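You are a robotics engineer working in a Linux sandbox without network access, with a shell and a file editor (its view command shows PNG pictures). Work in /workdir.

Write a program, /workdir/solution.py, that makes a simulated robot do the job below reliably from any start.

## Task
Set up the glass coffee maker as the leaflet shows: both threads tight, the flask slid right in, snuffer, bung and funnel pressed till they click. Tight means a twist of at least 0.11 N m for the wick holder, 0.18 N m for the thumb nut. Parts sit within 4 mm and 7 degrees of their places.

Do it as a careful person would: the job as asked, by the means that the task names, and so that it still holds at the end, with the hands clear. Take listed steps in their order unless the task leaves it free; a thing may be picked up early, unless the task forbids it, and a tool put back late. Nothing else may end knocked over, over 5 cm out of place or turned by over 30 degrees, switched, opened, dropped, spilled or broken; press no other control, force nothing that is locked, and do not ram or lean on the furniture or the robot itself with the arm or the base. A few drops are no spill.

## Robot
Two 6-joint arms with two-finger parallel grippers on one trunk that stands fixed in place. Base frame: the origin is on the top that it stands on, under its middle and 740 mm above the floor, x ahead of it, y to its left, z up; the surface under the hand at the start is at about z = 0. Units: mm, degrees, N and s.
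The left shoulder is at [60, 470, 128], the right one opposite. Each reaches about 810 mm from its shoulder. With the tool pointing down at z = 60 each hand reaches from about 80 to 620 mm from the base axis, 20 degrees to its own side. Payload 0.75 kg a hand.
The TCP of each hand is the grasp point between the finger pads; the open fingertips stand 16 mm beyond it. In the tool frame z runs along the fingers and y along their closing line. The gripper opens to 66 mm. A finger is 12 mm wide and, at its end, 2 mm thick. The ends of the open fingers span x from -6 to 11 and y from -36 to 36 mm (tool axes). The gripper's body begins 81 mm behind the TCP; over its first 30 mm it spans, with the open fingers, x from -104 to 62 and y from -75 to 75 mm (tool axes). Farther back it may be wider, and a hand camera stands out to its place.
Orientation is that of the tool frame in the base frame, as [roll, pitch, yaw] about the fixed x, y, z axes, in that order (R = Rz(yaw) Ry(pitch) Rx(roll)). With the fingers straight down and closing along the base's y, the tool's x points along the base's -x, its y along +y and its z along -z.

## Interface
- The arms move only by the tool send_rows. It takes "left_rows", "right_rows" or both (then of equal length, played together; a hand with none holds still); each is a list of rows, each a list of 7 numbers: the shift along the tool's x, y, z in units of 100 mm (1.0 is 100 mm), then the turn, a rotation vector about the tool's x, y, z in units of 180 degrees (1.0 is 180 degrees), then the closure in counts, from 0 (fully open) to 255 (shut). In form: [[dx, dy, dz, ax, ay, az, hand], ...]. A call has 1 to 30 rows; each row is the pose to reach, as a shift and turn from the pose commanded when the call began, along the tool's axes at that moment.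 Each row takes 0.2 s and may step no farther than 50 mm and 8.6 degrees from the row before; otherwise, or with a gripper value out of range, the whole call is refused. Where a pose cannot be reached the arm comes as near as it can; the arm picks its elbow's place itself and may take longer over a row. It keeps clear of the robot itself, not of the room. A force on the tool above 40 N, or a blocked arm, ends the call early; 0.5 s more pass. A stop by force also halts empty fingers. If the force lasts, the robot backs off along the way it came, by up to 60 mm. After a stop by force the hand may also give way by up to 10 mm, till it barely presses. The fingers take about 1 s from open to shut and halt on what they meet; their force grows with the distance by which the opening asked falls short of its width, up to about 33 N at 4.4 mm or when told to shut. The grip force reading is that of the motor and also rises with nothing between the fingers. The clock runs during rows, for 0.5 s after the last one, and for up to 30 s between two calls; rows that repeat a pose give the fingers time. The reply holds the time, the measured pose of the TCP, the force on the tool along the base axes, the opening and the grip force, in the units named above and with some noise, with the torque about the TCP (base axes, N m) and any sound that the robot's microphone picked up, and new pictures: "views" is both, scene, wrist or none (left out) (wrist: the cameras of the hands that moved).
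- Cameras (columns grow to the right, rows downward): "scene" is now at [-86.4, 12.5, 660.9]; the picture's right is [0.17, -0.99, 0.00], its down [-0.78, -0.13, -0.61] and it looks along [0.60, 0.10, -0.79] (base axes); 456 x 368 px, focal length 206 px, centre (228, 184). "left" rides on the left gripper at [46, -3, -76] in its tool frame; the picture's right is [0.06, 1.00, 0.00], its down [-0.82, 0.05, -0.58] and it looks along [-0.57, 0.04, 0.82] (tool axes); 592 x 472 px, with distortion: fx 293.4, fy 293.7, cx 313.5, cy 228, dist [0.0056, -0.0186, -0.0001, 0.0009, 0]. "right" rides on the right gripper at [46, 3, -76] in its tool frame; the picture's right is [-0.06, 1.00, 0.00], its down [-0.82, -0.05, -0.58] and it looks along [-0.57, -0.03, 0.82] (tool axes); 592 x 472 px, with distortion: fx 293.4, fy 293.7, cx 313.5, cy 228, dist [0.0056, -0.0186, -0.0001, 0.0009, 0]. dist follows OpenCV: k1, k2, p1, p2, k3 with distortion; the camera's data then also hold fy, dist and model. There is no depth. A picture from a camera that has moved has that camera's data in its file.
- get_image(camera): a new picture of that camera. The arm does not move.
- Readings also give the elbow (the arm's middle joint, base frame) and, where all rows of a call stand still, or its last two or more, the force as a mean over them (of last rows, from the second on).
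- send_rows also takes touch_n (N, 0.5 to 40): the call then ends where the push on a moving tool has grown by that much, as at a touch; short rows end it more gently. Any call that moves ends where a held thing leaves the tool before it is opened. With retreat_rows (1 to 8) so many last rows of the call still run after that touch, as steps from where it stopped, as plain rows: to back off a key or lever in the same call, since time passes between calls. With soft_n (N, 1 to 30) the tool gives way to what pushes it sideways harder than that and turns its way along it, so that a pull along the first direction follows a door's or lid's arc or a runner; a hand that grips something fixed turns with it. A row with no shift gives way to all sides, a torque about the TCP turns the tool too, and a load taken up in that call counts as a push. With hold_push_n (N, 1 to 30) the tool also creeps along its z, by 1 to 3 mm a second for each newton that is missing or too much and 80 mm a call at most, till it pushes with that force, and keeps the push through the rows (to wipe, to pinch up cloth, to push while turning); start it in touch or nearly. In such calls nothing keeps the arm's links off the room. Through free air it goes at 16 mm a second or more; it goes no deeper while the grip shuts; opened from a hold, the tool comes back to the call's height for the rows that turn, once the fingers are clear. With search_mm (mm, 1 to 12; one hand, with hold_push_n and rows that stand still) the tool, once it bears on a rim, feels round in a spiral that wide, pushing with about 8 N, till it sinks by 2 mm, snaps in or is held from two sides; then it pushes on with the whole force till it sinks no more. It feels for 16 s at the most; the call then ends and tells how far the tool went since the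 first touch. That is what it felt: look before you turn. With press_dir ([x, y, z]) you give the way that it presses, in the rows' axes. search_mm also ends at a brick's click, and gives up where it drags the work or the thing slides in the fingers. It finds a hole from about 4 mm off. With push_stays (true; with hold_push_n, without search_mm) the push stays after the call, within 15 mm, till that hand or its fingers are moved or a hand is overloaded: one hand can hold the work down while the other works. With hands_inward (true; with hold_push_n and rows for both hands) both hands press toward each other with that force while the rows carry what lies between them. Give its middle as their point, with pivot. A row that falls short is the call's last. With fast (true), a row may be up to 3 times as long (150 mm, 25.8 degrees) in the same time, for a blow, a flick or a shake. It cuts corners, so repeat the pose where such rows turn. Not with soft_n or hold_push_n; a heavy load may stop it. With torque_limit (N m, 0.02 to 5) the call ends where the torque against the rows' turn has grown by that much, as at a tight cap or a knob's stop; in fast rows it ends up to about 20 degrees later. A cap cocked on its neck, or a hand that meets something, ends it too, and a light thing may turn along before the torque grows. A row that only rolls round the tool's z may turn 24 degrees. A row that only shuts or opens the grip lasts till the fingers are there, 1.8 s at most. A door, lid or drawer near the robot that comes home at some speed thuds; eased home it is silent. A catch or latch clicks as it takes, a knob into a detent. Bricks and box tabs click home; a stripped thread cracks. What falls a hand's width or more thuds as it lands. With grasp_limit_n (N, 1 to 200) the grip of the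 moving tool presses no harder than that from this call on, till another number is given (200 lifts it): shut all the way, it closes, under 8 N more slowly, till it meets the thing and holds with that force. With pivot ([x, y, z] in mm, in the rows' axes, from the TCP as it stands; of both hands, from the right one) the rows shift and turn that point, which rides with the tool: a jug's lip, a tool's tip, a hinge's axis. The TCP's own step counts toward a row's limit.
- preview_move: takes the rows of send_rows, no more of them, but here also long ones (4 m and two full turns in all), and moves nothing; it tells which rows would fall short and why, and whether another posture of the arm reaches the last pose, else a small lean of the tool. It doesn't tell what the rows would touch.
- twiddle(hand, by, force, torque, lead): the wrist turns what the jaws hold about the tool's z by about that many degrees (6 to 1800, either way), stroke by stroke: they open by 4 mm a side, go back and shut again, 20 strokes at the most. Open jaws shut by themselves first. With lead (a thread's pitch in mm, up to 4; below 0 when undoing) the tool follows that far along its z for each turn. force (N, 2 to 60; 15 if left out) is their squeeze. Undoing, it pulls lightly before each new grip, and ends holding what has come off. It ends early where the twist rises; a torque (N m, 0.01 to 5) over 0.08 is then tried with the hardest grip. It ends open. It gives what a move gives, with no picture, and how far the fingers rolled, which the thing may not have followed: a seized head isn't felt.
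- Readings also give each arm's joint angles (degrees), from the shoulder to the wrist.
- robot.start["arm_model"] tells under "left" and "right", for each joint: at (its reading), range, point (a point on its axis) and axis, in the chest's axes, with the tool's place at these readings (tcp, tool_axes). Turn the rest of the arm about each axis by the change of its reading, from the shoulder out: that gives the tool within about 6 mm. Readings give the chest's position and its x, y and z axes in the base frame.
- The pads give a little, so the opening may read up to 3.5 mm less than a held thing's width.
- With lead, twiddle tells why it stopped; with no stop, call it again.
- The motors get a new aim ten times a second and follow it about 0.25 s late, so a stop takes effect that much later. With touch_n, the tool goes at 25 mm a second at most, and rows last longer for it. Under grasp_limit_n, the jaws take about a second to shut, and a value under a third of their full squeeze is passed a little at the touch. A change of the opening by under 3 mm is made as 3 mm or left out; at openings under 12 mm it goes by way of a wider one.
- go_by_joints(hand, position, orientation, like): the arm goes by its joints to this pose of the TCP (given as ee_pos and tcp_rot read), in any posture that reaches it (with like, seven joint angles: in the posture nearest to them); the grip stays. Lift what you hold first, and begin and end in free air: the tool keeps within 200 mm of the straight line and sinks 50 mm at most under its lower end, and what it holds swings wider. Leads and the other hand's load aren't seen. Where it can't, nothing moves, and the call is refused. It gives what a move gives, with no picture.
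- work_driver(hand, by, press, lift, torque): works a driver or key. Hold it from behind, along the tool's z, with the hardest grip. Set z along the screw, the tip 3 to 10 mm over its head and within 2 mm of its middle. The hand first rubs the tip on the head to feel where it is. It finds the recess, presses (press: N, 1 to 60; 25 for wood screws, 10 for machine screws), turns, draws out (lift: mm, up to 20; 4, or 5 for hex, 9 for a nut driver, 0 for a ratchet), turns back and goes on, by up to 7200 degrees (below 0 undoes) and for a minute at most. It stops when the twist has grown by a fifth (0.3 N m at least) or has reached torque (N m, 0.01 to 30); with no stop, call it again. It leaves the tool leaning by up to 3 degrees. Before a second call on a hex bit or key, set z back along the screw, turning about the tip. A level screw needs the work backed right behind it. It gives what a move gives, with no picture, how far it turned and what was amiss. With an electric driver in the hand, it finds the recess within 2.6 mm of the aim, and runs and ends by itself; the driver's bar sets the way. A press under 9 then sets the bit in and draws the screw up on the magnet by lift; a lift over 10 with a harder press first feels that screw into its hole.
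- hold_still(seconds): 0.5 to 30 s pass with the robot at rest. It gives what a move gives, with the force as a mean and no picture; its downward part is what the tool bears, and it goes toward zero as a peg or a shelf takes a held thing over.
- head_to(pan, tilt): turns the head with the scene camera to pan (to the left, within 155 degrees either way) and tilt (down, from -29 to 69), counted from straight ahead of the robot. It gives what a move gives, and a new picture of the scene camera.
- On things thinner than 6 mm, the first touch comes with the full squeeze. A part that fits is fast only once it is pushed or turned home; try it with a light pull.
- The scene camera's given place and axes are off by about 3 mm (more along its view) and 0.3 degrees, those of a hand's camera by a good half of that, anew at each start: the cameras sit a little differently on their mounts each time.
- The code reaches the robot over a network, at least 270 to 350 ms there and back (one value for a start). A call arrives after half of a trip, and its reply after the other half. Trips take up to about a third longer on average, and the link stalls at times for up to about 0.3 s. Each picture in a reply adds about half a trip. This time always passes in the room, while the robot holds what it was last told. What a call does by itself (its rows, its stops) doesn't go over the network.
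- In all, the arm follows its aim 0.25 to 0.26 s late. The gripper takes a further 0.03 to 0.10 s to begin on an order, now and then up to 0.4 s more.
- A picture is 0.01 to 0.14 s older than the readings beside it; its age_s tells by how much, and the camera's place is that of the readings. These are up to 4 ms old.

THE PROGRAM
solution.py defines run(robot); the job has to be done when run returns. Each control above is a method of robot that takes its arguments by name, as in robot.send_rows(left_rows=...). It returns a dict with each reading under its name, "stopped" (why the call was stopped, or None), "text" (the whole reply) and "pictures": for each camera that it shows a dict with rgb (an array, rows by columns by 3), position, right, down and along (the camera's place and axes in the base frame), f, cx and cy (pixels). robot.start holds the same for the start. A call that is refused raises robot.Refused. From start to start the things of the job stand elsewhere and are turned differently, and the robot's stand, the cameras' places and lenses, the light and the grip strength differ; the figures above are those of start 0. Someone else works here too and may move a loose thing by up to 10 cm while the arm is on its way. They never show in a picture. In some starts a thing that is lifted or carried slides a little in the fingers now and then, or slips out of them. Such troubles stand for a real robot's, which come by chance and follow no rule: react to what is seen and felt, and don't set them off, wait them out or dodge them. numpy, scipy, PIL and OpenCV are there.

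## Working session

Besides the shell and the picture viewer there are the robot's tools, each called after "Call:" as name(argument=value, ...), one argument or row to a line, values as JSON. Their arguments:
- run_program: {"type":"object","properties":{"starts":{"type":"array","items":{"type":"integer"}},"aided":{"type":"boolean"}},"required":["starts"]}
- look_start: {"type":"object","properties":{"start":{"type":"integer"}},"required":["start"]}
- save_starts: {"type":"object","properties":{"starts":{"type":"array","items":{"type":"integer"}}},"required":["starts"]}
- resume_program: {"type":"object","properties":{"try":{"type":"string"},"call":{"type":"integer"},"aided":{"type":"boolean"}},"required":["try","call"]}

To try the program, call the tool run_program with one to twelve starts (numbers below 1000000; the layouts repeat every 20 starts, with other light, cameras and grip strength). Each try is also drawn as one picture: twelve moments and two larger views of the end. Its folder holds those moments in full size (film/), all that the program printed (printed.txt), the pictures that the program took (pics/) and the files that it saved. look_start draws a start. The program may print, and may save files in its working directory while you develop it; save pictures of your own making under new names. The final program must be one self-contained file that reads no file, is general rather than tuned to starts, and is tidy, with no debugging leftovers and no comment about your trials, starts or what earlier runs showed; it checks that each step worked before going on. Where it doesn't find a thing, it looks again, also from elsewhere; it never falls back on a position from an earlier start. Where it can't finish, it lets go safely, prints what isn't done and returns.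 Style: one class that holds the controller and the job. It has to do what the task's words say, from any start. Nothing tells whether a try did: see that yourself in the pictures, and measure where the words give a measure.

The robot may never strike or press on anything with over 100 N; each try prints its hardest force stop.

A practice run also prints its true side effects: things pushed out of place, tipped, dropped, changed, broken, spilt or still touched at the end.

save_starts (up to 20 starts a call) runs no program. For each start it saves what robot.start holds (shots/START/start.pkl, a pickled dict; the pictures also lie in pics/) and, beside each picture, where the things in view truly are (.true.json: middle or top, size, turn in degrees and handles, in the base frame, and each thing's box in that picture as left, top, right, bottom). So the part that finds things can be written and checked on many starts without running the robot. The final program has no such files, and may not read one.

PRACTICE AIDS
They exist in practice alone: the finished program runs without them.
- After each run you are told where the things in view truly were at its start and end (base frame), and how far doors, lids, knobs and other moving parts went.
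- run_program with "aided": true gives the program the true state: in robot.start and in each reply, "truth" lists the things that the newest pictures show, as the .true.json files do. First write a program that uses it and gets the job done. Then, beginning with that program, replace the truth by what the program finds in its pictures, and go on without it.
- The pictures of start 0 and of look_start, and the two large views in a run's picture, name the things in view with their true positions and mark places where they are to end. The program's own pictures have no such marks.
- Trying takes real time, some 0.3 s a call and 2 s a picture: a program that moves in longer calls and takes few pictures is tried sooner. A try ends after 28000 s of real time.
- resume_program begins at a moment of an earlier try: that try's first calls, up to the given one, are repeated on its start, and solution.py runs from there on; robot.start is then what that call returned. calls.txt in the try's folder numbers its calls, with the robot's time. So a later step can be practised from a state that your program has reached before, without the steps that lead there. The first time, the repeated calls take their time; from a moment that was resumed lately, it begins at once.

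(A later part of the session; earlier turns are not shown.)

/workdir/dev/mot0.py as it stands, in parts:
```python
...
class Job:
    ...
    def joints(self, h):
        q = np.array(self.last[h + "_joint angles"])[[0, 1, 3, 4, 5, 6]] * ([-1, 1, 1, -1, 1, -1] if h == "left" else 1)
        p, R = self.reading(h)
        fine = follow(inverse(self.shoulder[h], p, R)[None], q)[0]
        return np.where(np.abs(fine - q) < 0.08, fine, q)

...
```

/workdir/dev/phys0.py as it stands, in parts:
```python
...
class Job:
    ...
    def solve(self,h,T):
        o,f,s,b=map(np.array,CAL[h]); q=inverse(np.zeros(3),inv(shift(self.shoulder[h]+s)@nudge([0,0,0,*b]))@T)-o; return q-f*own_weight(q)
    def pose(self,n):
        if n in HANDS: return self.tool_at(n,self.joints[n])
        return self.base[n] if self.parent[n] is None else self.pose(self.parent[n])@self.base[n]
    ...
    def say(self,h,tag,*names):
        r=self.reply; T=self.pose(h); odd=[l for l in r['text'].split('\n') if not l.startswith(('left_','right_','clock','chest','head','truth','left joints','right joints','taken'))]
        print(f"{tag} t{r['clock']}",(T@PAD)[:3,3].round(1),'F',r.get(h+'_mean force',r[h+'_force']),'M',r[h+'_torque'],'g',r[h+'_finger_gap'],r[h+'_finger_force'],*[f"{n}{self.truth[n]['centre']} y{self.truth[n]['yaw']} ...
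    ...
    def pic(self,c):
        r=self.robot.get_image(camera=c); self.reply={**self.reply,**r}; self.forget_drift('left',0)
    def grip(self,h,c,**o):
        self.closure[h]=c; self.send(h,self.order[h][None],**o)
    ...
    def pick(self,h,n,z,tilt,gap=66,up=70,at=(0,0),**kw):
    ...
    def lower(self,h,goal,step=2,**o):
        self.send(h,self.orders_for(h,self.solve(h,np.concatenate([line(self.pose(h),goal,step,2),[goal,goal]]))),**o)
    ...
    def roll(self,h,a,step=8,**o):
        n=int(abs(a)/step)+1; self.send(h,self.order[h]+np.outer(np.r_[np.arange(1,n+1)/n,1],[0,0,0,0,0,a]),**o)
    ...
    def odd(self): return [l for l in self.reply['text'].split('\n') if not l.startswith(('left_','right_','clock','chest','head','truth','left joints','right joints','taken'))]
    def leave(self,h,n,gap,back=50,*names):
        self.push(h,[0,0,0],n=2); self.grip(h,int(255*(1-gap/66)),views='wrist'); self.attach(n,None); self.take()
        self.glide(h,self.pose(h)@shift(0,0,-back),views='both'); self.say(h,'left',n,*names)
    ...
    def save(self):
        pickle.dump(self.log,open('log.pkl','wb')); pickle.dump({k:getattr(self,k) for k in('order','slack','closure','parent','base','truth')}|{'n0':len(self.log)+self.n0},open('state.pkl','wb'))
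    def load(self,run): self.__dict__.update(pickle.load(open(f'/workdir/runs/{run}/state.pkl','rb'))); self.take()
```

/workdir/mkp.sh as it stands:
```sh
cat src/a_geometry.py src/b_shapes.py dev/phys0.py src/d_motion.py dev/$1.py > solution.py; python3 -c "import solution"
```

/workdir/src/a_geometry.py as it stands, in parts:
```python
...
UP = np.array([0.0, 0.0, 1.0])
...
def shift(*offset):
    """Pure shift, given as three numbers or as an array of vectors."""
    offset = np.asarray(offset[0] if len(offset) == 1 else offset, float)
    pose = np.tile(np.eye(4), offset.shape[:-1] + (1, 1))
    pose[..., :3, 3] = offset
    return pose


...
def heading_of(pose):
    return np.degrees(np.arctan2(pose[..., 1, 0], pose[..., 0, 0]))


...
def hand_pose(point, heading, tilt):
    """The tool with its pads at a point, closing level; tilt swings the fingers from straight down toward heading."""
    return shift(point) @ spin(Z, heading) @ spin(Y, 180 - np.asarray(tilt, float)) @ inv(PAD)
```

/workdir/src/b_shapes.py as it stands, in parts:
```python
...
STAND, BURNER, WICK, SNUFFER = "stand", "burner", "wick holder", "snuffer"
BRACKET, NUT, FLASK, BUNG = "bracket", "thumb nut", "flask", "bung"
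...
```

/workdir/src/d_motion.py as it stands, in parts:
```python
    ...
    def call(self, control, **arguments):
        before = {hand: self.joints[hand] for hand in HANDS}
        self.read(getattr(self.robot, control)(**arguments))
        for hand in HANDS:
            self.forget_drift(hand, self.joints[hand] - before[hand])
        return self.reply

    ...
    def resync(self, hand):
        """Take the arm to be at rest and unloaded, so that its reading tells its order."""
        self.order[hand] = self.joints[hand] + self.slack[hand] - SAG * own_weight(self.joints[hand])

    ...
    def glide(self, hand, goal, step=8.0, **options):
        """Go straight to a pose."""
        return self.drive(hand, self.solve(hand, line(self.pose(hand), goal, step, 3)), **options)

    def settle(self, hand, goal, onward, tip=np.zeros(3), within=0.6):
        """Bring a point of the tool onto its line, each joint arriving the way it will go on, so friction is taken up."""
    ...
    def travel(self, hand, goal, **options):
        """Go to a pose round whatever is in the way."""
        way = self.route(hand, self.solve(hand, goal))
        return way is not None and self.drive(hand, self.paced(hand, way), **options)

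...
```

```bash
cd /workdir && python3 -c "
import pickle
L=pickle.load(open('runs/024_start1/log.pkl','rb'))
for i,r in enumerate(L):
    t=[l for l in r['text'].split('\n') if not l.startswith(('left_','right_','chest','head','truth'))]
    n=[(x['centre'],x['yaw'],x['foot_top_z']) for x in r.get('truth',[]) if 'nut' in x['name']]
    print(i,t,r['right_torque'],r.get('right_mean torque'),n)
print(L[25].keys()); print(L[25]['text'][:1500])
" | cut -c1-250
```

```text
0 ['clock: 828.4', "right joints allow a turn about the tool's z of: [200.0, -140.0]"] [0.03, 0.05, 0.04] None [([223.0, -75.0, 208.0], -169.0, [196.0, 219.0])]
1 ['clock: 835.9', "left joints allow a turn about the tool's z of: [60.0, -280.0]"] [0.09, -0.01, 0.01] None [([223.0, -75.0, 208.0], -169.0, [196.0, 219.0])]
2 ['clock: 838.2', "left joints allow a turn about the tool's z of: [60.0, -280.0]"] [0.0, 0.02, 0.02] None [([223.0, -75.0, 208.0], -169.0, [196.0, 219.0])]
3 ['clock: 840.3', "left joints allow a turn about the tool's z of: [60.0, -280.0]"] [0.04, 0.02, 0.03] None [([223.0, -75.0, 208.0], -169.0, [196.0, 219.0])]
4 ['clock: 842.3', "left joints allow a turn about the tool's z of: [60.0, -280.0]"] [0.02, 0.05, 0.05] None [([223.0, -75.0, 208.0], -169.0, [196.0, 219.0])]
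5 ['clock: 844.4', "left joints allow a turn about the tool's z of: [60.0, -280.0]"] [0.06, 0.01, 0.04] None [([223.0, -75.0, 208.0], -169.0, [196.0, 219.0])]
6 ['clock: 846.4', "left joints allow a turn about the tool's z of: [60.0, -280.0]"] [0.02, 0.02, 0.06] None [([223.0, -75.0, 208.0], -169.0, [196.0, 219.0])]
7 ['clock: 848.5', "left joints allow a turn about the tool's z of: [60.0, -280.0]"] [0.05, -0.01, 0.03] None [([223.0, -75.0, 208.0], -169.0, [196.0, 219.0])]
8 ['clock: 850.7', "left joints allow a turn about the tool's z of: [60.0, -280.0]"] [0.0, 0.03, 0.04] None [([223.0, -75.0, 208.0], -169.0, [196.0, 219.0])]
9 ['clock: 853.2', "left joints allow a turn about the tool's z of: [60.0, -280.0]"] [0.02, 0.02, 0.03] None [([223.0, -75.0, 208.0], -169.0, [196.0, 219.0])]
10 ['clock: 856.8', "right joints allow a turn about the tool's z of: [270.0, -70.0]"] [-0.05, 0.05, -0.07] None [([223.0, -75.0, 208.0], -169.0, [196.0, 219.0])]
11 ['clock: 858.8', "right joints allow a turn about the tool's z of: [270.0, -70.0]"] [0.0, -0.03, 0.02] None [([223.0, -75.0, 208.0], -169.0, [196.0, 219.0])]
12 ['clock: 860.9', "right joints allow a turn about the tool's z of: [270.0, -70.0]"] [0.0, 0.06, 0.02] None [([223.0, -75.0, 208.0], -169.0, [196.0, 219.0])]
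13 ['clock: 862.1', "right joints allow a turn about the tool's z of: [270.0, -70.0]"] [-0.07, -0.04, 0.0] None [([223.0, -75.0, 208.0], -169.0, [196.0, 219.0])]
14 ['clock: 864.1', "right joints allow a turn about the tool's z of: [270.0, -70.0]"] [-0.15, 0.03, 0.05] None [([223.0, -75.0, 208.0], -169.0, [196.0, 219.0])]
15 ['clock: 865.8', "right joints allow a turn about the tool's z of: [260.0, -80.0]"] [-0.25, -0.05, 0.14] None [([223.0, -75.0, 207.0], -176.0, [196.0, 219.0])]
16 ['clock: 867.6', "right joints allow a turn about the tool's z of: [250.0, -90.0]"] [-0.06, 0.02, 0.17] None [([223.0, -75.0, 207.0], 176.0, [196.0, 219.0])]
17 ['clock: 869.4', "right joints allow a turn about the tool's z of: [250.0, -100.0]"] [-0.13, 0.0, 0.26] None [([223.0, -75.0, 207.0], 168.0, [196.0, 219.0])]
18 ['clock: 871.2', "right joints allow a turn about the tool's z of: [240.0, -100.0]"] [0.13, -0.07, 0.35] None [([223.0, -75.0, 207.0], 161.0, [196.0, 219.0])]
19 ['clock: 873.0', "right joints allow a turn about the tool's z of: [230.0, -110.0]"] [0.04, -0.14, 0.37] None [([223.0, -75.0, 207.0], 160.0, [196.0, 219.0])]
20 ['clock: 874.9', "right joints allow a turn about the tool's z of: [220.0, -120.0]"] [0.06, -0.13, 0.49] None [([223.0, -75.0, 207.0], 156.0, [196.0, 219.0])]
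21 ['clock: 876.8', "right joints allow a turn about the tool's z of: [210.0, -130.0]"] [0.0, 0.07, 0.45] None [([223.0, -75.0, 207.0], 153.0, [196.0, 219.0])]
22 ['clock: 878.6', "right joints allow a turn about the tool's z of: [210.0, -140.0]"] [-0.01, -0.12, 0.36] None [([223.0, -75.0, 207.0], 152.0, [196.0, 219.0])]
23 ['clock: 880.4', "right joints allow a turn about the tool's z of: [200.0, -140.0]"] [0.07, -0.03, 0.41] None [([223.0, -75.0, 207.0], 152.0, [196.0, 219.0])]
24 ['clock: 882.2', "right joints allow a turn about the tool's z of: [190.0, -150.0]"] [-0.01, 0.05, 0.49] None [([223.0, -75.0, 207.0], 152.0, [196.0, 219.0])]
25 ['clock: 884.1', "right joints allow a turn about the tool's z of: [180.0, -160.0]"] [-0.17, -0.23, 0.14] None [([223.0, -75.0, 208.0], 149.0, [196.0, 219.0])]
26 ['clock: 885.9', "right joints allow a turn about the tool's z of: [170.0, -170.0]"] [-0.02, -0.19, 0.15] None [([223.0, -75.0, 208.0], 144.0, [196.0, 219.0])]
27 ['clock: 887.7', "right joints allow a turn about the tool's z of: [170.0, -180.0]"] [-0.07, -0.24, 0.14] None [([223.0, -75.0, 207.0], 137.0, [196.0, 219.0])]
28 ['clock: 889.5', "right joints allow a turn about the tool's z of: [160.0, -180.0]"] [-0.04, 0.25, 0.19] None [([223.0, -75.0, 207.0], 129.0, [196.0, 219.0])]
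29 ['clock: 891.5', "right joints allow a turn about the tool's z of: [160.0, -180.0]"] [-0.2, -0.27, 0.07] None [([223.0, -75.0, 207.0], 129.0, [196.0, 219.0])]
30 ['clock: 892.8', "right joints allow a turn about the tool's z of: [160.0, -180.0]"] [0.0, -0.03, 0.02] None [([223.0, -75.0, 207.0], 129.0, [196.0, 219.0])]
31 ['clock: 897.2', "right joints allow a turn about the tool's z of: [270.0, -70.0]"] [-0.05, 0.02, -0.04] None [([223.0, -75.0, 207.0], 129.0, [196.0, 219.0])]
32 ['clock: 899.3', "right joints allow a turn about the tool's z of: [270.0, -70.0]"] [-0.05, 0.0, -0.01] None [([223.0, -75.0, 207.0], 129.0, [196.0, 219.0])]
33 ['clock: 901.3', "right joints allow a turn about the tool's z of: [270.0, -70.0]"] [-0.03, 0.05, 0.04] None [([223.0, -75.0, 207.0], 129.0, [196.0, 219.0])]
34 ['clock: 902.8', "right joints allow a turn about the tool's z of: [270.0, -70.0]"] [0.01, 0.06, 0.08] None [([223.0, -75.0, 207.0], 129.0, [196.0, 219.0])]
35 ['clock: 904.8', "right joints allow a turn about the tool's z of: [270.0, -70.0]"] [-0.32, 0.09, 0.02] None [([223.0, -75.0, 207.0], 129.0, [196.0, 219.0])]
36 ['clock: 906.5', "right joints allow a turn about the tool's z of: [260.0, -80.0]"] [-0.08, -0.03, 0.24] None [([223.0, -75.0, 207.0], 122.0, [196.0, 219.0])]
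37 ['clock: 908.3', "right joints allow a turn about the tool's z of: [250.0, -90.0]"] [0.21, -0.1, 0.22] None [([223.0, -75.0, 207.0], 114.0, [196.0, 219.0])]
38 ['clock: 910.1', "right joints allow a turn about the tool's z of: [250.0, -100.0]"] [-0.06, 0.0, 0.23] None [([223.0, -75.0, 207.0], 106.0, [196.0, 219.0])]
39 ['clock: 912.0', "right joints allow a turn about the tool's z of: [240.0, -100.0]"] [0.13, -0.14, 0.2] None [([223.0, -75.0, 207.0], 98.0, [196.0, 219.0])]
40 ['clock: 913.8', "right joints allow a turn about the tool's z of: [230.0, -110.0]"] [0.04, 0.02, 0.25] None [([223.0, -75.0, 207.0], 90.0, [196.0, 219.0])]
41 ['clock: 915.9', "right joints allow a turn about the tool's z of: [230.0, -110.0]"] [-0.09, 0.12, 0.05] None [([223.0, -75.0, 207.0], 90.0, [196.0, 219.0])]
42 ['clock: 917.1', "right joints allow a turn about the tool's z of: [230.0, -110.0]"] [0.0, 0.05, 0.03] None [([223.0, -75.0, 207.0], 90.0, [196.0, 219.0])]
43 ['clock: 919.8', "right joints allow a turn about the tool's z of: [230.0, -110.0]"] [-0.02, -0.05, -0.07] None [([223.0, -75.0, 207.0], 90.0, [196.0, 219.0])]
44 ['clock: 922.5', "left joints allow a turn about the tool's z of: [60.0, -280.0]"] [0.02, -0.06, -0.07] None [([223.0, -75.0, 207.0], 90.0, [196.0, 219.0])]
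45 ['clock: 924.6', "left joints allow a turn about the tool's z of: [60.0, -280.0]"] [0.02, -0.04, -0.09] None [([223.0, -75.0, 207.0], 90.0, [196.0, 219.0])]
dict_keys(['stopped', 'text', 'clock', 'left_ee_pos', 'left_tcp_rot', 'left_force', 'left_torque', 'left_finger_gap', 'left_finger_force', 'left_joint angles', 'left_elbow', 'right_ee_pos', 'right_tcp_rot', 'right_force', 'right_torque', 'right_finge
clock: 884.1
left_ee_pos: [240.9, 48.9, 26.7]
left_tcp_rot: [-178.1, 31.6, 30.3]
left_force: [-1.6, -1.2, 26.5]
left_torque: [-0.04, 0.1, 0.04]
left_finger_gap: 0.0
left_finger_force: 24.5
left_joint angles: [53.7, 31.5, 0.0, 89.8, 33.7, 68.4, -111.9]
left_elbow: [183.1, 302.9, 352.9]
right_ee_pos: [214.2, -73.5, 222.8]
right_tcp_rot: [176.5, 2.1, -102.6]
right_force: [-0.9, -1.5, 1.1]
right_torque: [-0.17, -0.23, 0.14]
right_finger_gap: 26.2
right_finger_force: 32.0
right_joint angles: [67.0, 12.0, 0.0, 75.5, 3.8, 91.2, -10.4]
right_elbow: [106.9, -358.9, 409.0]
right joints allow a turn about the tool's z of: [180.0, -160.0]
chest position: [-0.0, -0.0, 128.1]
chest axes: [[1.0, 0.0, 0.0002], [0.0, 1.0, 0.0001], [-0.0002, -0.0001, 1.0]]
head pan, tilt: [2.7, 58.2]
```

View /workdir/runs/024_start1/film.png

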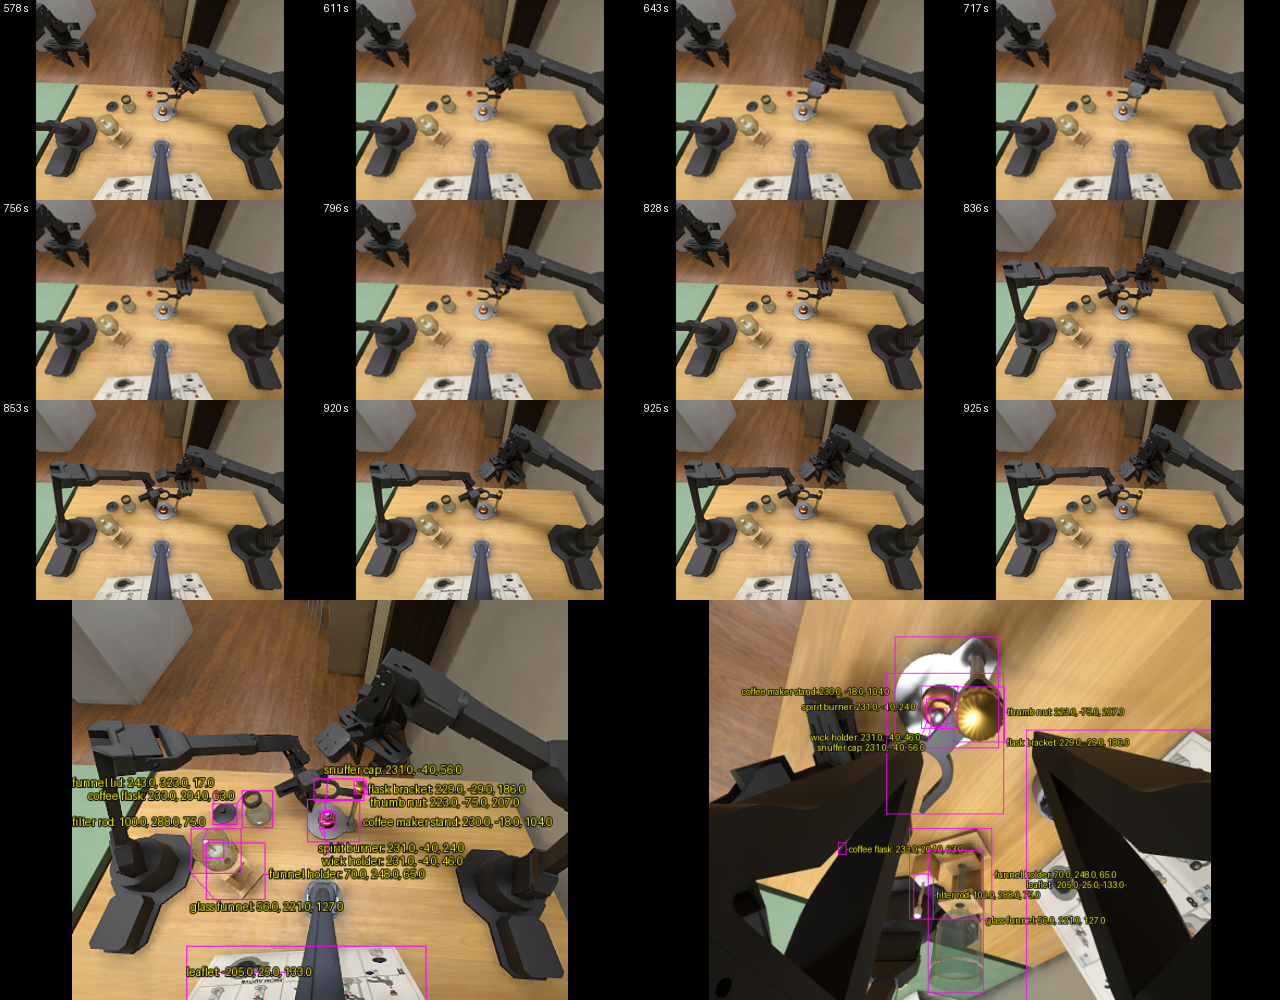

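```bash
cd /workdir && sed -n '376,384p' runs/024_start1/calls.txt | tr '\n' ';'; cat > dev/e9.py <<'EOF'

def run(robot):
    j=Job(robot); h='right'; j.load('024_start1'); j.resync(h); j.resync('left'); j.closure['left']=255
    def rep(tag):
        r=j.reply; print(tag,'  %.0f d5 %.2f'%(j.joints[h][5],j.order[h][5]-j.joints[h][5]),r['right_torque'][2],r['right_force'],r['right_finger_gap'],r['right_finger_force'],[j.truth[n]['yaw'] for n in(NUT,STAND)],*[l for l in j.odd() if 'allow' not in l])
    try:
        for lim in (12,16,20,24,200):
            j.grip(h,255,grasp_limit_n=lim); rep('shut %d'%lim)
            for i in range(3):
                j.roll(h,16,step=2,views='wrist' if i==2 else 'none'); rep('')
        j.roll(h,30,step=2,views='wrist'); rep('')
    finally: j.save()
EOF
sh mkp.sh e9
```

```text
376 850.7 s send_rows;377 853.2 s send_rows;378 856.8 s send_rows;379 858.8 s send_rows;380 860.9 s send_rows;381 862.1 s send_rows;382 864.1 s send_rows;383 865.8 s send_rows;384 867.6 s send_rows;
```

Call:
resume_program(
  try="024_start1",
  call=380,
  aided=true,
)

```text
start 1: the program ran to its end; ended at 917 s after 21 calls; force stops 0; side effects: none; picture: runs/025_start1/film.png
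truly, at the start (base frame, mm): coffee maker stand middle [221.0, -12.0, 104.0], turned 94.0 degrees; spirit burner middle [297.0, -221.0, 18.0], turned 106.0 degrees; flask bracket middle [101.0, -177.0, 10.0], turned 104.0 degrees; coffee flask middle [233.0, 204.0, 63.0], turned 69.0 degrees; filter rod middle [100.0, 288.0, 75.0], turned 57.0 degrees; funnel lid middle [243.0, 323.0, 17.0], turned 119.0 degrees; wick holder middle [354.0, 8.0, 14.0], turned 67.0 degrees; snuffer cap middle [257.0, -321.0, 9.0], turned 61.0 degrees; thumb nut middle [168.0, -379.0, 12.0], turned 70.0 degrees; rubber bung middle [351.0, 95.0, 12.0], turned 110.0 degrees; glass funnel middle [56.0, 221.0, 127.0], turned 57.0 degrees; funnel holder middle [70.0, 248.0, 65.0], turned 57.0 degrees
truly, at the end (base frame, mm): coffee maker stand middle [231.0, -19.0, 104.0], turned 85.0 degrees; spirit burner middle [232.0, -4.0, 24.0], turned 62.0 degrees; flask bracket middle [230.0, -30.0, 186.0], turned 84.0 degrees; coffee flask middle [233.0, 204.0, 63.0], turned 69.0 degrees; filter rod middle [100.0, 288.0, 75.0], turned 57.0 degrees; funnel lid middle [243.0, 323.0, 17.0], turned 119.0 degrees; wick holder middle [232.0, -4.0, 46.0], turned -8.0 degrees; snuffer cap middle [232.0, -4.0, 56.0], turned 139.0 degrees; thumb nut middle [226.0, -76.0, 207.0], turned 142.0 degrees; rubber bung middle [351.0, 95.0, 12.0], turned 110.0 degrees; glass funnel middle [56.0, 221.0, 127.0], turned 57.0 degrees; funnel holder middle [70.0, 248.0, 65.0], turned 57.0 degrees; leaflet middle [-205.0, 25.0, 133.0], turned 96.0 degrees
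shut 12   -98 d5 0.21 0.03 [2.2, 5.7, 0.0] 27.2 9.8 [-169.0, 84.0]
   -82 d5 0.37 0.08 [1.3, 4.2, 0.4] 27.2 9.6 [176.0, 84.0]
   -67 d5 0.59 0.21 [1.1, 5.8, 1.7] 27.0 9.4 [172.0, 84.0]
   -50 d5 0.54 0.11 [0.9, 1.9, 0.0] 27.2 10.1 [169.0, 84.0]
shut 16   -50 d5 0.51 0.07 [0.6, 2.6, 0.4] 26.8 15.6 [169.0, 84.0]
   -35 d5 1.10 0.28 [0.5, 2.2, 0.9] 26.8 15.2 [165.0, 84.0]
   -19 d5 0.87 0.21 [2.2, 1.9, -0.4] 26.8 15.0 [165.0, 84.0]
   -2 d5 0.41 0.15 [-1.6, 0.3, 0.8] 27.0 15.9 [164.0, 84.0]
shut 20   -2 d5 0.41 0.09 [1.5, 2.2, 0.5] 26.8 19.1 [164.0, 84.0]
   13 d5 0.73 0.28 [0.3, 0.5, 0.1] 26.8 18.6 [163.0, 84.0]
   29 d5 0.86 0.17 [-1.1, 1.2, 1.0] 26.4 17.7 [157.0, 84.0]
   45 d5 0.69 0.13 [-1.5, -0.4, 2.5] 25.8 19.5 [149.0, 84.0]
shut 24   45 d5 0.67 0.12 [-1.5, -0.8, 2.1] 25.8 18.5 [149.0, 84.0]
   62 d5 0.55 0.15 [-2.2, -0.1, 0.5] 24.4 21.7 [145.0, 84.0]
   77 d5 0.74 0.22 [-3.6, 2.8, -0.5] 22.4 23.9 [142.0, 84.0]
   91 d5 0.00 -0.03 [-0.7, -3.0, -1.7] 0.0 0.0 [142.0, 85.0] stopped in row 8 (right hand): the held thing left the tool; the commanded pose is now the measured one
shut 200   91 d5 -0.01 0.0 [-0.7, -2.0, -1.5] 0.0 0.0 [142.0, 85.0]
   106 d5 0.68 0.04 [-1.0, -1.6, -1.5] 0.0 0.2 [142.0, 85.0]
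   122 d5 0.92 0.07 [0.5, 2.2, 1.1] 0.0 0.1 [142.0, 85.0]
   138 d5 0.66 0.07 [0.2, 1.3, 0.9] 0.0 0.2 [142.0, 85.0]
   169 d5 0.61 0.06 [1.1, 1.7, 1.2] 0.0 0.1 [142.0, 85.0]
```

```bash
cd /workdir; cut -c1-220 runs/025_start1/printed.txt;  tail -1 runs/025_start1/calls.txt
```

```text
shut 12   -98 d5 0.21 0.03 [2.2, 5.7, 0.0] 27.2 9.8 [-169.0, 84.0]
   -82 d5 0.37 0.08 [1.3, 4.2, 0.4] 27.2 9.6 [176.0, 84.0]
   -67 d5 0.59 0.21 [1.1, 5.8, 1.7] 27.0 9.4 [172.0, 84.0]
   -50 d5 0.54 0.11 [0.9, 1.9, 0.0] 27.2 10.1 [169.0, 84.0]
shut 16   -50 d5 0.51 0.07 [0.6, 2.6, 0.4] 26.8 15.6 [169.0, 84.0]
   -35 d5 1.10 0.28 [0.5, 2.2, 0.9] 26.8 15.2 [165.0, 84.0]
   -19 d5 0.87 0.21 [2.2, 1.9, -0.4] 26.8 15.0 [165.0, 84.0]
   -2 d5 0.41 0.15 [-1.6, 0.3, 0.8] 27.0 15.9 [164.0, 84.0]
shut 20   -2 d5 0.41 0.09 [1.5, 2.2, 0.5] 26.8 19.1 [164.0, 84.0]
   13 d5 0.73 0.28 [0.3, 0.5, 0.1] 26.8 18.6 [163.0, 84.0]
   29 d5 0.86 0.17 [-1.1, 1.2, 1.0] 26.4 17.7 [157.0, 84.0]
   45 d5 0.69 0.13 [-1.5, -0.4, 2.5] 25.8 19.5 [149.0, 84.0]
shut 24   45 d5 0.67 0.12 [-1.5, -0.8, 2.1] 25.8 18.5 [149.0, 84.0]
   62 d5 0.55 0.15 [-2.2, -0.1, 0.5] 24.4 21.7 [145.0, 84.0]
   77 d5 0.74 0.22 [-3.6, 2.8, -0.5] 22.4 23.9 [142.0, 84.0]
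   91 d5 0.00 -0.03 [-0.7, -3.0, -1.7] 0.0 0.0 [142.0, 85.0] stopped in row 8 (right hand): the held thing left the tool; the commanded pose is now the measured one
shut 200   91 d5 -0.01 0.0 [-0.7, -2.0, -1.5] 0.0 0.0 [142.0, 85.0]
   106 d5 0.68 0.04 [-1.0, -1.6, -1.5] 0.0 0.2 [142.0, 85.0]
   122 d5 0.92 0.07 [0.5, 2.2, 1.1] 0.0 0.1 [142.0, 85.0]
   138 d5 0.66 0.07 [0.2, 1.3, 0.9] 0.0 0.2 [142.0, 85.0]
   169 d5 0.61 0.06 [1.1, 1.7, 1.2] 0.0 0.1 [142.0, 85.0]
401 917.0 s send_rows
```

```bash
cd /workdir && cat > dev/e9.py <<'EOF'

def run(robot):
    j=Job(robot); h='right'; j.load('024_start1'); j.resync(h); j.resync('left'); j.closure['left']=255
    def rep(tag):
        r=j.reply; print(tag,'  %.0f'%(j.joints[h][5]),r['right_torque'][2],r['right_force'],r['right_finger_gap'],r['right_finger_force'],[j.truth[n]['yaw'] for n in(NUT,STAND)],j.truth[NUT]['centre'],*[l for l in j.odd() if 'allow' not in l])
    try:
        for t in (.1,.15,.2,.25,.3,.4,.6,1.0):
            j.call('twiddle',hand=h,by=60,force=30,torque=t,lead=1.0); txt=[l for l in j.odd() if 'allow' not in l]; j.pic(h); rep('tw %.2f'%t); print(txt)
    finally: j.save()
EOF
sh mkp.sh e9
```

```text
(no output)
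```

Call:
resume_program(
  try="024_start1",
  call=380,
  aided=true,
)

```text
start 1: the program ran to its end; ended at 1246 s after 16 calls; force stops 0; side effects: coffee stand is still touched; picture: runs/026_start1/film.png
truly, at the start (base frame, mm): coffee maker stand middle [221.0, -12.0, 104.0], turned 94.0 degrees; spirit burner middle [297.0, -221.0, 18.0], turned 106.0 degrees; flask bracket middle [101.0, -177.0, 10.0], turned 104.0 degrees; coffee flask middle [233.0, 204.0, 63.0], turned 69.0 degrees; filter rod middle [100.0, 288.0, 75.0], turned 57.0 degrees; funnel lid middle [243.0, 323.0, 17.0], turned 119.0 degrees; wick holder middle [354.0, 8.0, 14.0], turned 67.0 degrees; snuffer cap middle [257.0, -321.0, 9.0], turned 61.0 degrees; thumb nut middle [168.0, -379.0, 12.0], turned 70.0 degrees; rubber bung middle [351.0, 95.0, 12.0], turned 110.0 degrees; glass funnel middle [56.0, 221.0, 127.0], turned 57.0 degrees; funnel holder middle [70.0, 248.0, 65.0], turned 57.0 degrees
truly, at the end (base frame, mm): coffee maker stand middle [231.0, -17.0, 104.0], turned 84.0 degrees; spirit burner middle [232.0, -3.0, 24.0], turned 61.0 degrees; flask bracket middle [230.0, -29.0, 186.0], turned 83.0 degrees; coffee flask middle [233.0, 204.0, 63.0], turned 69.0 degrees; filter rod middle [100.0, 288.0, 75.0], turned 57.0 degrees; funnel lid middle [243.0, 323.0, 17.0], turned 119.0 degrees; wick holder middle [232.0, -3.0, 46.0], turned -9.0 degrees; snuffer cap middle [232.0, -3.0, 56.0], turned 138.0 degrees; thumb nut middle [224.0, -74.0, 207.0], turned 164.0 degrees; glass funnel middle [56.0, 221.0, 127.0], turned 57.0 degrees; funnel holder middle [70.0, 248.0, 65.0], turned 57.0 degrees; leaflet middle [-205.0, 25.0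, 133.0], turned 96.0 degrees
tw 0.10   -52 -0.03 [-0.2, 0.0, 0.0] 41.6 0.0 [169.0, 84.0] [223.0, -75.0, 207.0]
['fingers rolled: 8.0', 'strokes: 2', 'stopped: the twist at the wrist rose to the torque asked for']
tw 0.15   -23 0.0 [-0.9, -2.7, -1.8] 41.6 0.0 [167.0, 84.0] [223.0, -75.0, 207.0]
['fingers rolled: 0.0', 'strokes: 2', 'stopped: the twist at the wrist rose to the torque asked for']
tw 0.20   8 -0.04 [-1.4, -3.9, -1.5] 41.6 0.1 [162.0, 84.0] [223.0, -75.0, 207.0]
['fingers rolled: 0.0', 'strokes: 2', 'stopped: the twist at the wrist rose to the torque asked for']
tw 0.25   145 -0.17 [2.0, 4.1, 2.6] 26.4 32.1 [157.0, 84.0] [224.0, -74.0, 207.0]
['fingers rolled: 1.0', 'strokes: 3', 'stopped: the arm has no room for the strokes']
tw 0.30   137 -0.02 [-0.2, -2.9, -0.8] 65.6 0.0 [149.0, 82.0] [222.0, -73.0, 207.0]
['fingers rolled: 4.0', 'strokes: 2', 'stopped: the twist at the wrist rose to the torque asked for']
tw 0.40   157 0.0 [0.2, 1.4, 0.7] 66.0 0.0 [146.0, 81.0] [219.0, -72.0, 207.0]
['fingers rolled: 1.0', 'strokes: 2']
tw 0.60   170 0.02 [0.1, 0.3, 0.3] 66.0 0.1 [152.0, 80.0] [218.0, -71.0, 207.0]
['fingers rolled: 56.0', 'strokes: 3']
tw 1.00   174 0.02 [0.6, 1.6, 1.2] 65.6 0.1 [164.0, 84.0] [224.0, -74.0, 207.0]
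['fingers rolled: 3.0', 'strokes: 3']
```

```bash
cd /workdir; cut -c1-420 runs/026_start1/printed.txt;  tail -9 runs/026_start1/calls.txt
```

```text
tw 0.10   -52 -0.03 [-0.2, 0.0, 0.0] 41.6 0.0 [169.0, 84.0] [223.0, -75.0, 207.0]
['fingers rolled: 8.0', 'strokes: 2', 'stopped: the twist at the wrist rose to the torque asked for']
tw 0.15   -23 0.0 [-0.9, -2.7, -1.8] 41.6 0.0 [167.0, 84.0] [223.0, -75.0, 207.0]
['fingers rolled: 0.0', 'strokes: 2', 'stopped: the twist at the wrist rose to the torque asked for']
tw 0.20   8 -0.04 [-1.4, -3.9, -1.5] 41.6 0.1 [162.0, 84.0] [223.0, -75.0, 207.0]
['fingers rolled: 0.0', 'strokes: 2', 'stopped: the twist at the wrist rose to the torque asked for']
tw 0.25   145 -0.17 [2.0, 4.1, 2.6] 26.4 32.1 [157.0, 84.0] [224.0, -74.0, 207.0]
['fingers rolled: 1.0', 'strokes: 3', 'stopped: the arm has no room for the strokes']
tw 0.30   137 -0.02 [-0.2, -2.9, -0.8] 65.6 0.0 [149.0, 82.0] [222.0, -73.0, 207.0]
['fingers rolled: 4.0', 'strokes: 2', 'stopped: the twist at the wrist rose to the torque asked for']
tw 0.40   157 0.0 [0.2, 1.4, 0.7] 66.0 0.0 [146.0, 81.0] [219.0, -72.0, 207.0]
['fingers rolled: 1.0', 'strokes: 2']
tw 0.60   170 0.02 [0.1, 0.3, 0.3] 66.0 0.1 [152.0, 80.0] [218.0, -71.0, 207.0]
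['fingers rolled: 56.0', 'strokes: 3']
tw 1.00   174 0.02 [0.6, 1.6, 1.2] 65.6 0.1 [164.0, 84.0] [224.0, -74.0, 207.0]
['fingers rolled: 3.0', 'strokes: 3']
388 981.2 s get_image
389 1043.2 s twiddle
390 1043.6 s get_image
391 1106.4 s twiddle
392 1106.7 s get_image
393 1177.7 s twiddle
394 1178.0 s get_image
395 1245.8 s twiddle
396 1246.1 s get_image
```

```bash
cd /workdir
for r in 014 015 016 017; do echo == $r; cut -c1-200 runs/${r}_start1/printed.txt | tail -48; done
```

```text
== 014
#94 shut t207.2 [218.4   2.4  54.8] F [0.12, 1.43, 4.16] M [-0.2, -0.12, -0.01] g 29.6 32.3 wick holder[221.0, 2.0, 48.0] y75.0 t0 burner[221.0, 2.0, 24.0] y115.0 t0
3 dev5 0.55 q5 11.4 [-0.07, -0.09, 0.05] [-0.4, -0.4, 7.5]  []
3 dev5 0.32 q5 13.4 [-0.05, -0.1, 0.07] [0.0, 1.0, 7.7]  []
3 dev5 0.41 q5 15.0 [-0.05, -0.09, 0.09] [-0.2, -0.2, 7.8]  []
3 dev5 0.50 q5 16.6 [-0.05, -0.1, 0.07] [-0.6, -0.2, 7.8] [68.0, 114.0, 94.0] []
10 dev5 0.56 q5 17.9 [-0.07, -0.11, 0.1] [0.7, 0.8, 13.0]  []
10 dev5 0.44 q5 19.7 [-0.07, -0.08, 0.11] [-0.3, 1.1, 13.9]  []
10 dev5 0.45 q5 21.4 [-0.11, -0.13, 0.12] [-0.8, 0.5, 13.8]  []
10 dev5 0.54 q5 23.0 [-0.16, -0.08, 0.12] [1.0, 2.3, 15.3] [62.0, 114.0, 94.0] []
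20 dev5 0.39 q5 24.5 [-0.08, -0.1, 0.1] [0.9, 2.9, 19.0]  []
20 dev5 0.49 q5 26.2 [0.02, -0.12, 0.1] [-0.9, -0.1, 18.7]  []
20 dev5 0.72 q5 27.6 [-0.03, -0.09, 0.11] [-0.1, 1.3, 19.2]  []
20 dev5 0.61 q5 29.4 [-0.11, -0.08, 0.13] [-0.4, 3.4, 19.5] [55.0, 113.0, 94.0] []
30 dev5 0.47 q5 30.9 [-0.14, -0.08, 0.15] [1.1, 5.3, 31.5]  []
30 dev5 0.67 q5 32.4 [-0.14, -0.1, 0.18] [1.1, 4.4, 29.7]  []
30 dev5 0.42 q5 34.3 [0.11, -0.07, 0.14] [-0.4, 1.6, 26.0]  []
30 dev5 0.82 q5 35.6 [-0.11, -0.09, 0.17] [1.6, 5.2, 30.0] [49.0, 112.0, 94.0] []
== 015
#120 shut t250.8 [218.3   0.8  55.7] F [-0.76, -0.69, 1.77] M [-0.12, 0.04, 0.05] g 29.6 31.8
#122 turn t258.5 [217.3   2.6  52.4] F [-0.5, 4.7, 11.5] M [-0.06, 0.11, 0.09] g 29.6 32.1 wick holder[220.0, 2.0, 47.0] y-60.0 t0 burner[220.0, 2.0, 24.0] y112.0 t0 stand[221.0, -13.0, 104.0] y94.0 t
    dev [-0.98  0.86  1.39 -0.06 -0.65  0.13] q [69.12 38.5  65.85  7.56 82.81 29.25]
Traceback (most recent call last):
  File "solution.py", line 552, in run
    j.swing(h,c,a,150,t,step=8); j.resync(h); j.settle(h,hand_pose(np.array(c),150,t),-UP,within=1); j.grip(h,255); j.say(h,'shut'); j.push(h,[0,0,-15],n=2)
    ~~~~~~~^^^^^^^^^^^^^^^^^^^^
  File "solution.py", line 362, in swing
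    self.send(h,self.orders_for(h,path)+self.bearing(h,path,-F*UP),**o)
    ~~~~~~~~~^^^^^^^^^^^^^^^^^^^^^^^^^^^^^^^^^^^^^^^^^^^^^^^^^^^^^^^^^^
  File "solution.py", line 397, in send
    reply = self.call("send_rows", **{hand + "_rows": rows}, **options)
  File "solution.py", line 372, in call
    self.read(getattr(self.robot, control)(**arguments))
              ~~~~~~~~~~~~~~~~~~~~~~~~~~~~^^^^^^^^^^^^^
Refused: row 2 steps farther than a row can; nothing moved
== 016
#129 shut t272.2 [218.2   1.9  56.6] F [-0.91, -0.88, 2.33] M [0.06, 0.06, 0.04] g 29.6 32.2
#131 turn t279.9 [217.5   2.6  54. ] F [0.0, 4.3, 13.6] M [-0.18, 0.03, 0.08] g 29.6 31.9 wick holder[220.0, 2.0, 46.0] y-170.0 t0 burner[220.0, 2.0, 24.0] y111.0 t0 stand[221.0, -13.0, 104.0] y94.0 t
    dev [-0.79  1.22  1.1  -0.5  -0.38  0.58] q [68.92 38.14 66.15  7.99 82.54 28.8 ]
#140 shut t299.3 [218.1   2.4  56.1] F [-0.54, 0.57, 3.15] M [-0.06, 0.06, 0.05] g 29.6 32.2
#142 turn t306.9 [217.3   2.6  53.4] F [-0.4, 4.4, 12.8] M [-0.1, 0.04, 0.13] g 29.6 32.4 wick holder[220.0, 2.0, 46.0] y79.0 t0 burner[220.0, 2.0, 24.0] y110.0 t0 stand[221.0, -13.0, 104.0] y94.0 t0
    dev [-0.85  1.26  0.96 -0.39 -0.22  0.33] q [68.98 38.11 66.32  7.89 82.34 29.05]
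#148 shut t320.3 [218.9   0.9  53.8] F [-0.07, 0.49, 2.21] M [0.04, 0.04, 0.05] g 29.4 32.0
#150 turn t328.1 [210.7  -1.3  47.9] F [-1.8, -1.1, 10.7] M [-0.05, 0.1, 0.34] g 26.8 32.4 wick holder[219.0, 4.0, 46.0] y0.0 t1 burner[219.0, 3.0, 25.0] y73.0 t1 stand[221.0, -13.0, 104.0] y94.0 t0
    dev [-1.49  0.76  0.64 -0.2  -1.27  0.69] q [69.62 38.62 66.66  7.7  83.32 28.68]
#156 shut t341.8 [219.5   1.5  53.5] F [-0.14, 1.52, 3.49] M [-0.04, 0.1, 0.06] g 29.4 31.8
#158 turn t349.6 [211.6  -3.   57.5] F [-0.5, 1.4, 2.6] M [0.06, -0.05, -0.04] g 0.0 25.0 wick holder[227.0, 12.0, 51.0] y-35.0 t17 burner[223.0, 7.0, 30.0] y38.0 t17 stand[221.0, -13.0, 104.0] y93.0 
    dev [0. 0. 0. 0. 0. 0.] q [69.58 37.71 66.39  7.4  84.41 26.76]
15 dev5 0.33 q5 27.6 0.12 14.5 
15 dev5 0.44 q5 28.7 0.09 12.2 
15 dev5 0.57 q5 29.8 0.13 13.2 [-35.0, 38.0, 93.0]
15 dev5 0.50 q5 31.1 0.14 12.6 
15 dev5 0.31 q5 32.5 0.1 12.3 
15 dev5 0.50 q5 33.5 0.12 11.4 [-36.0, 37.0, 93.0]
15 dev5 0.55 q5 34.6 0.13 11.8 
15 dev5 0.35 q5 36.0 0.14 12.7 
15 dev5 0.51 q5 37.0 0.11 11.6 [-37.0, 36.0, 93.0]
15 dev5 0.25 q5 38.5 0.13 12.4 
15 dev5 0.57 q5 39.4 0.08 11.9 
15 dev5 0.47 q5 40.7 0.1 12.7 [-38.0, 35.0, 93.0]
30 dev5 0.36 q5 41.5 0.09 27.1 
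30 dev5 0.53 q5 42.6 0.1 26.1 
30 dev5 0.43 q5 43.9 0.1 25.7 [-38.0, 34.0, 93.0]
30 dev5 0.93 q5 44.6 0.41 26.7 
30 dev5 2.05 q5 44.6 0.75 28.9 
30 dev5 2.76 q5 45.1 1.29 26.9 [-39.0, 34.0, 93.0]
30 dev5 3.44 q5 45.7 1.45 29.9 
30 dev5 3.51 q5 46.8 1.42 30.2 
30 dev5 2.80 q5 48.7 1.13 27.5 [-43.0, 30.0, 89.0]
30 dev5 3.06 q5 49.6 1.28 27.4 
30 dev5 3.39 q5 50.5 1.38 28.9 
30 dev5 3.08 q5 52.0 1.36 29.0 [-47.0, 26.0, 86.0]
== 017
#148 shut t320.5 [217.3   3.8  52.1] F [-0.07, 1.04, 2.46] M [0.02, 0.0, 0.05] g 29.8 31.8 wick holder[220.0, 2.0, 46.0] y78.0 t0
a 127.5 d5 0.17 0.12 21.3 29.6 
a 125.0 d5 0.51 0.06 21.0 29.6 [68.0, 109.0, 94.0]
a 122.5 d5 0.34 0.12 21.4 29.6 
a 120.0 d5 -0.09 0.13 20.8 29.6 [63.0, 108.0, 94.0]
a 117.5 d5 0.36 0.2 22.5 29.6 
a 115.0 d5 0.41 0.12 20.4 29.6 [58.0, 107.0, 94.0]
a 112.5 d5 0.31 0.17 19.7 29.6 
a 110.0 d5 0.40 0.2 22.2 29.6 [53.0, 106.0, 94.0]
a 107.5 d5 0.54 0.24 22.4 29.6 
a 105.0 d5 0.46 0.2 20.5 29.4 [49.0, 103.0, 94.0]
a 102.5 d5 0.56 0.22 23.5 29.4 
a 100.0 d5 0.75 0.27 22.1 29.4 [44.0, 101.0, 94.0]
a 97.5 d5 0.63 0.22 22.1 29.4 
a 95.0 d5 0.38 0.25 19.7 29.4 [39.0, 99.0, 93.0]
a 92.5 d5 0.52 0.24 19.6 29.4 
a 90.0 d5 0.50 0.28 21.9 29.4 [34.0, 96.0, 93.0]
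a 87.5 d5 0.47 0.23 20.8 29.4 
a 85.0 d5 0.69 0.31 21.6 29.4 [30.0, 93.0, 93.0]
a 82.5 d5 0.81 0.27 19.3 29.4 
a 80.0 d5 0.48 0.29 21.8 29.4 [25.0, 90.0, 93.0]
a 77.5 d5 0.77 0.31 22.9 29.4 
a 75.0 d5 0.40 0.25 15.3 29.4 [20.0, 86.0, 93.0]
a 72.5 d5 0.67 0.27 13.7 29.4 
a 70.0 d5 0.75 0.3 14.7 29.4 [15.0, 81.0, 93.0]
a 67.5 d5 0.78 0.3 13.8 29.4 
a 65.0 d5 0.66 0.26 18.4 29.4 [10.0, 78.0, 93.0]
a 62.5 d5 0.53 0.29 17.6 29.4 
a 60.0 d5 0.55 0.3 17.0 29.4 [5.0, 74.0, 93.0]
a 57.5 d5 0.68 0.28 18.3 29.4 
a 55.0 d5 0.86 0.28 18.1 29.4 [1.0, 71.0, 93.0]
#179 end t368.6 [217.5   4.1  45.9] F [0.7, 4.2, 18.1] M [0.05, 0.32, 0.28] g 29.4 31.7 wick holder[219.0, 2.0, 46.0] y1.0 t1 burner[219.0, 2.0, 24.0] y71.0 t1
```

```bash
cd /workdir && cat > dev/e10.py <<'EOF'

def run(robot):
    j=Job(robot); h='left'; j.load('024_start1')
    try:
        j.travel('right',hand_pose([330,-200,260],90,35),views='both')
        S=j.pose(STAND); a=heading_of(S); u=S[:3,0]
        j.glide(h,shift(0,60,90)@j.pose(h))
        T=j.pick(h,FLASK,120,0,66,up=90,headings=np.array([a,a-20]))
        c=(S@[.7,0,184.6+10+4,1])[:3]
        T=hand_pose(c+70*u,a,0); print(j.solve(h,T),j.solve(h,shift(-70*u)@T))
        assert j.travel(h,T,views='both'); j.settle(h,T,-u); j.pic(h); j.say(h,'before',FLASK,STAND,BRACKET)
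        e=np.r_[(c+70*u)[:2]-j.truth[FLASK]['centre'][:2],184.6+4-j.truth[FLASK]['foot_top_z'][0]-110.2]; T=shift(e)@j.pose(h); j.settle(h,T,-u)
        for d in (20,35,45,50,55,60,64,67,70,73,76):
            j.lower(h,shift(-d*u)@T,step=3,views='both' if d in(20,50,70) else 'wrist'); j.say(h,'in %d'%d,FLASK,STAND)
        j.pic('right')
        j.lower(h,shift(-72*u-6*UP)@T,views='wrist'); j.say(h,'down',FLASK,STAND)
        j.leave(h,FLASK,66,60,STAND,BRACKET); j.pic('right'); print(j.truth[FLASK],j.truth[BRACKET])
    finally: j.save()
EOF
sed -i "s/'right joints','taken'/'right joints','taken','right hand'[:0]+'~'/" dev/phys0.py; sh mkp.sh e10
```

```text
(no output)
```

Call:
resume_program(
  try="024_start1",
  call=413,
  aided=true,
)

```text
start 1: the program ran to its end; ended at 997 s after 31 calls; force stops 0; side effects: none; picture: runs/027_start1/film.png
truly, at the start (base frame, mm): coffee maker stand middle [221.0, -12.0, 104.0], turned 94.0 degrees; spirit burner middle [297.0, -221.0, 18.0], turned 106.0 degrees; flask bracket middle [101.0, -177.0, 10.0], turned 104.0 degrees; coffee flask middle [233.0, 204.0, 63.0], turned 69.0 degrees; filter rod middle [100.0, 288.0, 75.0], turned 57.0 degrees; funnel lid middle [243.0, 323.0, 17.0], turned 119.0 degrees; wick holder middle [354.0, 8.0, 14.0], turned 67.0 degrees; snuffer cap middle [257.0, -321.0, 9.0], turned 61.0 degrees; thumb nut middle [168.0, -379.0, 12.0], turned 70.0 degrees; rubber bung middle [351.0, 95.0, 12.0], turned 110.0 degrees; glass funnel middle [56.0, 221.0, 127.0], turned 57.0 degrees; funnel holder middle [70.0, 248.0, 65.0], turned 57.0 degrees
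truly, at the end (base frame, mm): coffee maker stand middle [230.0, -18.0, 104.0], turned 83.0 degrees; spirit burner middle [231.0, -4.0, 24.0], turned 61.0 degrees; flask bracket middle [229.0, -29.0, 186.0], turned 83.0 degrees; coffee flask middle [232.0, -3.0, 139.0], turned 90.0 degrees; filter rod middle [100.0, 288.0, 75.0], turned 57.0 degrees; funnel lid middle [243.0, 323.0, 17.0], turned 119.0 degrees; wick holder middle [231.0, -4.0, 46.0], turned -10.0 degrees; snuffer cap middle [231.0, -4.0, 56.0], turned 138.0 degrees; thumb nut middle [223.0, -75.0, 207.0], turned 90.0 degrees; rubber bung middle [351.0, 95.0, 12.0], turned 110.0 degrees; glass funnel middle [56.0, 221.0, 127.0], turned 57.0 degrees; funnel holder middle [70.0, 248.0, 65.0], turned 57.0 degrees
7.0, 142.0] y89.0 t1 stand[230.0, -18.0, 104.0] y83.0 t0 bracket[229.0, -29.0, 186.0] y83.0 t0
in 20 t967.6 [237.8  47.3 198.1] F [-1.9, 5.74, -3.7] M [-0.08, 0.01, -0.05] g 50.8 31.1 flask[237.0, 47.0, 141.0] y89.0 t0 stand[230.0, -18.0, 104.0] y83.0 t0
in 35 t970.2 [236.1  33.4 198.5] F [-1.93, 5.87, -3.32] M [0.07, 0.05, -0.04] g 50.8 31.7 flask[236.0, 33.0, 142.0] y89.0 t1 stand[230.0, -18.0, 104.0] y83.0 t0
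in 45 t972.4 [234.2  22.7 198.4] F [-1.65, 6.86, -3.84] M [-0.01, -0.09, -0.01] g 50.8 31.9 flask[234.0, 22.0, 141.0] y89.0 t1 stand[230.0, -18.0, 104.0] y83.0 t0
in 50 t974.2 [234.5  18.3 198.5] F [-1.78, 6.73, -4.25] M [-0.05, -0.03, -0.07] g 50.8 31.6 flask[234.0, 18.0, 142.0] y89.0 t1 stand[230.0, -18.0, 104.0] y83.0 t0
in 55 t976.2 [233.7  13.  198.8] F [-2.14, 7.27, -4.06] M [-0.05, 0.04, -0.07] g 50.8 31.2 flask[234.0, 13.0, 142.0] y89.0 t1 stand[230.0, -18.0, 104.0] y83.0 t0
in 60 t978.0 [232.9   8.2 199. ] F [-2.27, 7.15, -4.09] M [-0.08, 0.02, -0.05] g 50.8 31.5 flask[233.0, 8.0, 142.0] y89.0 t0 stand[230.0, -18.0, 104.0] y83.0 t0
in 64 t979.8 [232.6   4.1 199.1] F [-2.54, 7.57, -4.3] M [-0.05, 0.01, -0.06] g 50.8 31.8 flask[233.0, 4.0, 142.0] y89.0 t1 stand[230.0, -18.0, 104.0] y83.0 t0
in 67 t981.7 [232.1   1.6 199.6] F [-2.1, 7.7, -4.02] M [-0.07, 0.0, -0.08] g 50.8 31.2 flask[232.0, 1.0, 143.0] y89.0 t1 stand[230.0, -18.0, 104.0] y83.0 t0
in 70 t983.5 [231.7  -1.6 199.4] F [-2.21, 7.73, -4.2] M [-0.08, -0.02, -0.08] g 50.8 31.6 flask[232.0, -2.0, 143.0] y89.0 t0 stand[230.0, -18.0, 104.0] y83.0 t0
in 73 t985.5 [231.7  -4.  200.2] F [-1.93, 8.17, -4.52] M [0.0, 0.0, -0.07] g 50.8 31.7 flask[232.0, -4.0, 143.0] y89.0 t0 stand[230.0, -18.0, 104.0] y83.0 t0
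in 76 t987.3 [232.4  -4.7 200.4] F [-2.07, 8.21, -2.47] M [0.13, 0.07, -0.11] g 50.8 31.4 flask[232.0, -5.0, 144.0] y90.0 t0 stand[230.0, -18.0, 104.0] y83.0 t0
down t990.2 [231.6  -3.8 196. ] F [3.85, -8.44, 4.93] M [0.12, 0.07, 0.02] g 50.8 31.3 flask[232.0, -5.0, 139.0] y90.0 t1 stand[230.0, -18.0, 104.0] y83.0 t0
left t996.3 [229.7  -2.1 258.8] F [-2.3, 7.1, -2.9] M [-0.05, -0.01, -0.03] g 65.8 0.0 flask[232.0, -3.0, 139.0] y90.0 t0 stand[230.0, -18.0, 104.0] y83.0 t0 bracket[229.0, -29.0, 186.0] y83.0 t0
{'name': 'coffee flask', 'centre': [232.0, -3.0, 139.0], 'size': [80.0, 80.0, 126.0], 'yaw': 90.0, 'tilt': 0, 'foot_top_z': [76.0, 202.0]} {'name': 'flask bracket', 'centre': [229.0, -29.0, 186.0], 'size': [116.0, 56.0, 20.0], 'yaw': 83.0, 'tilt': 0, 'foot_top_z': [176.0, 196.0]}
```

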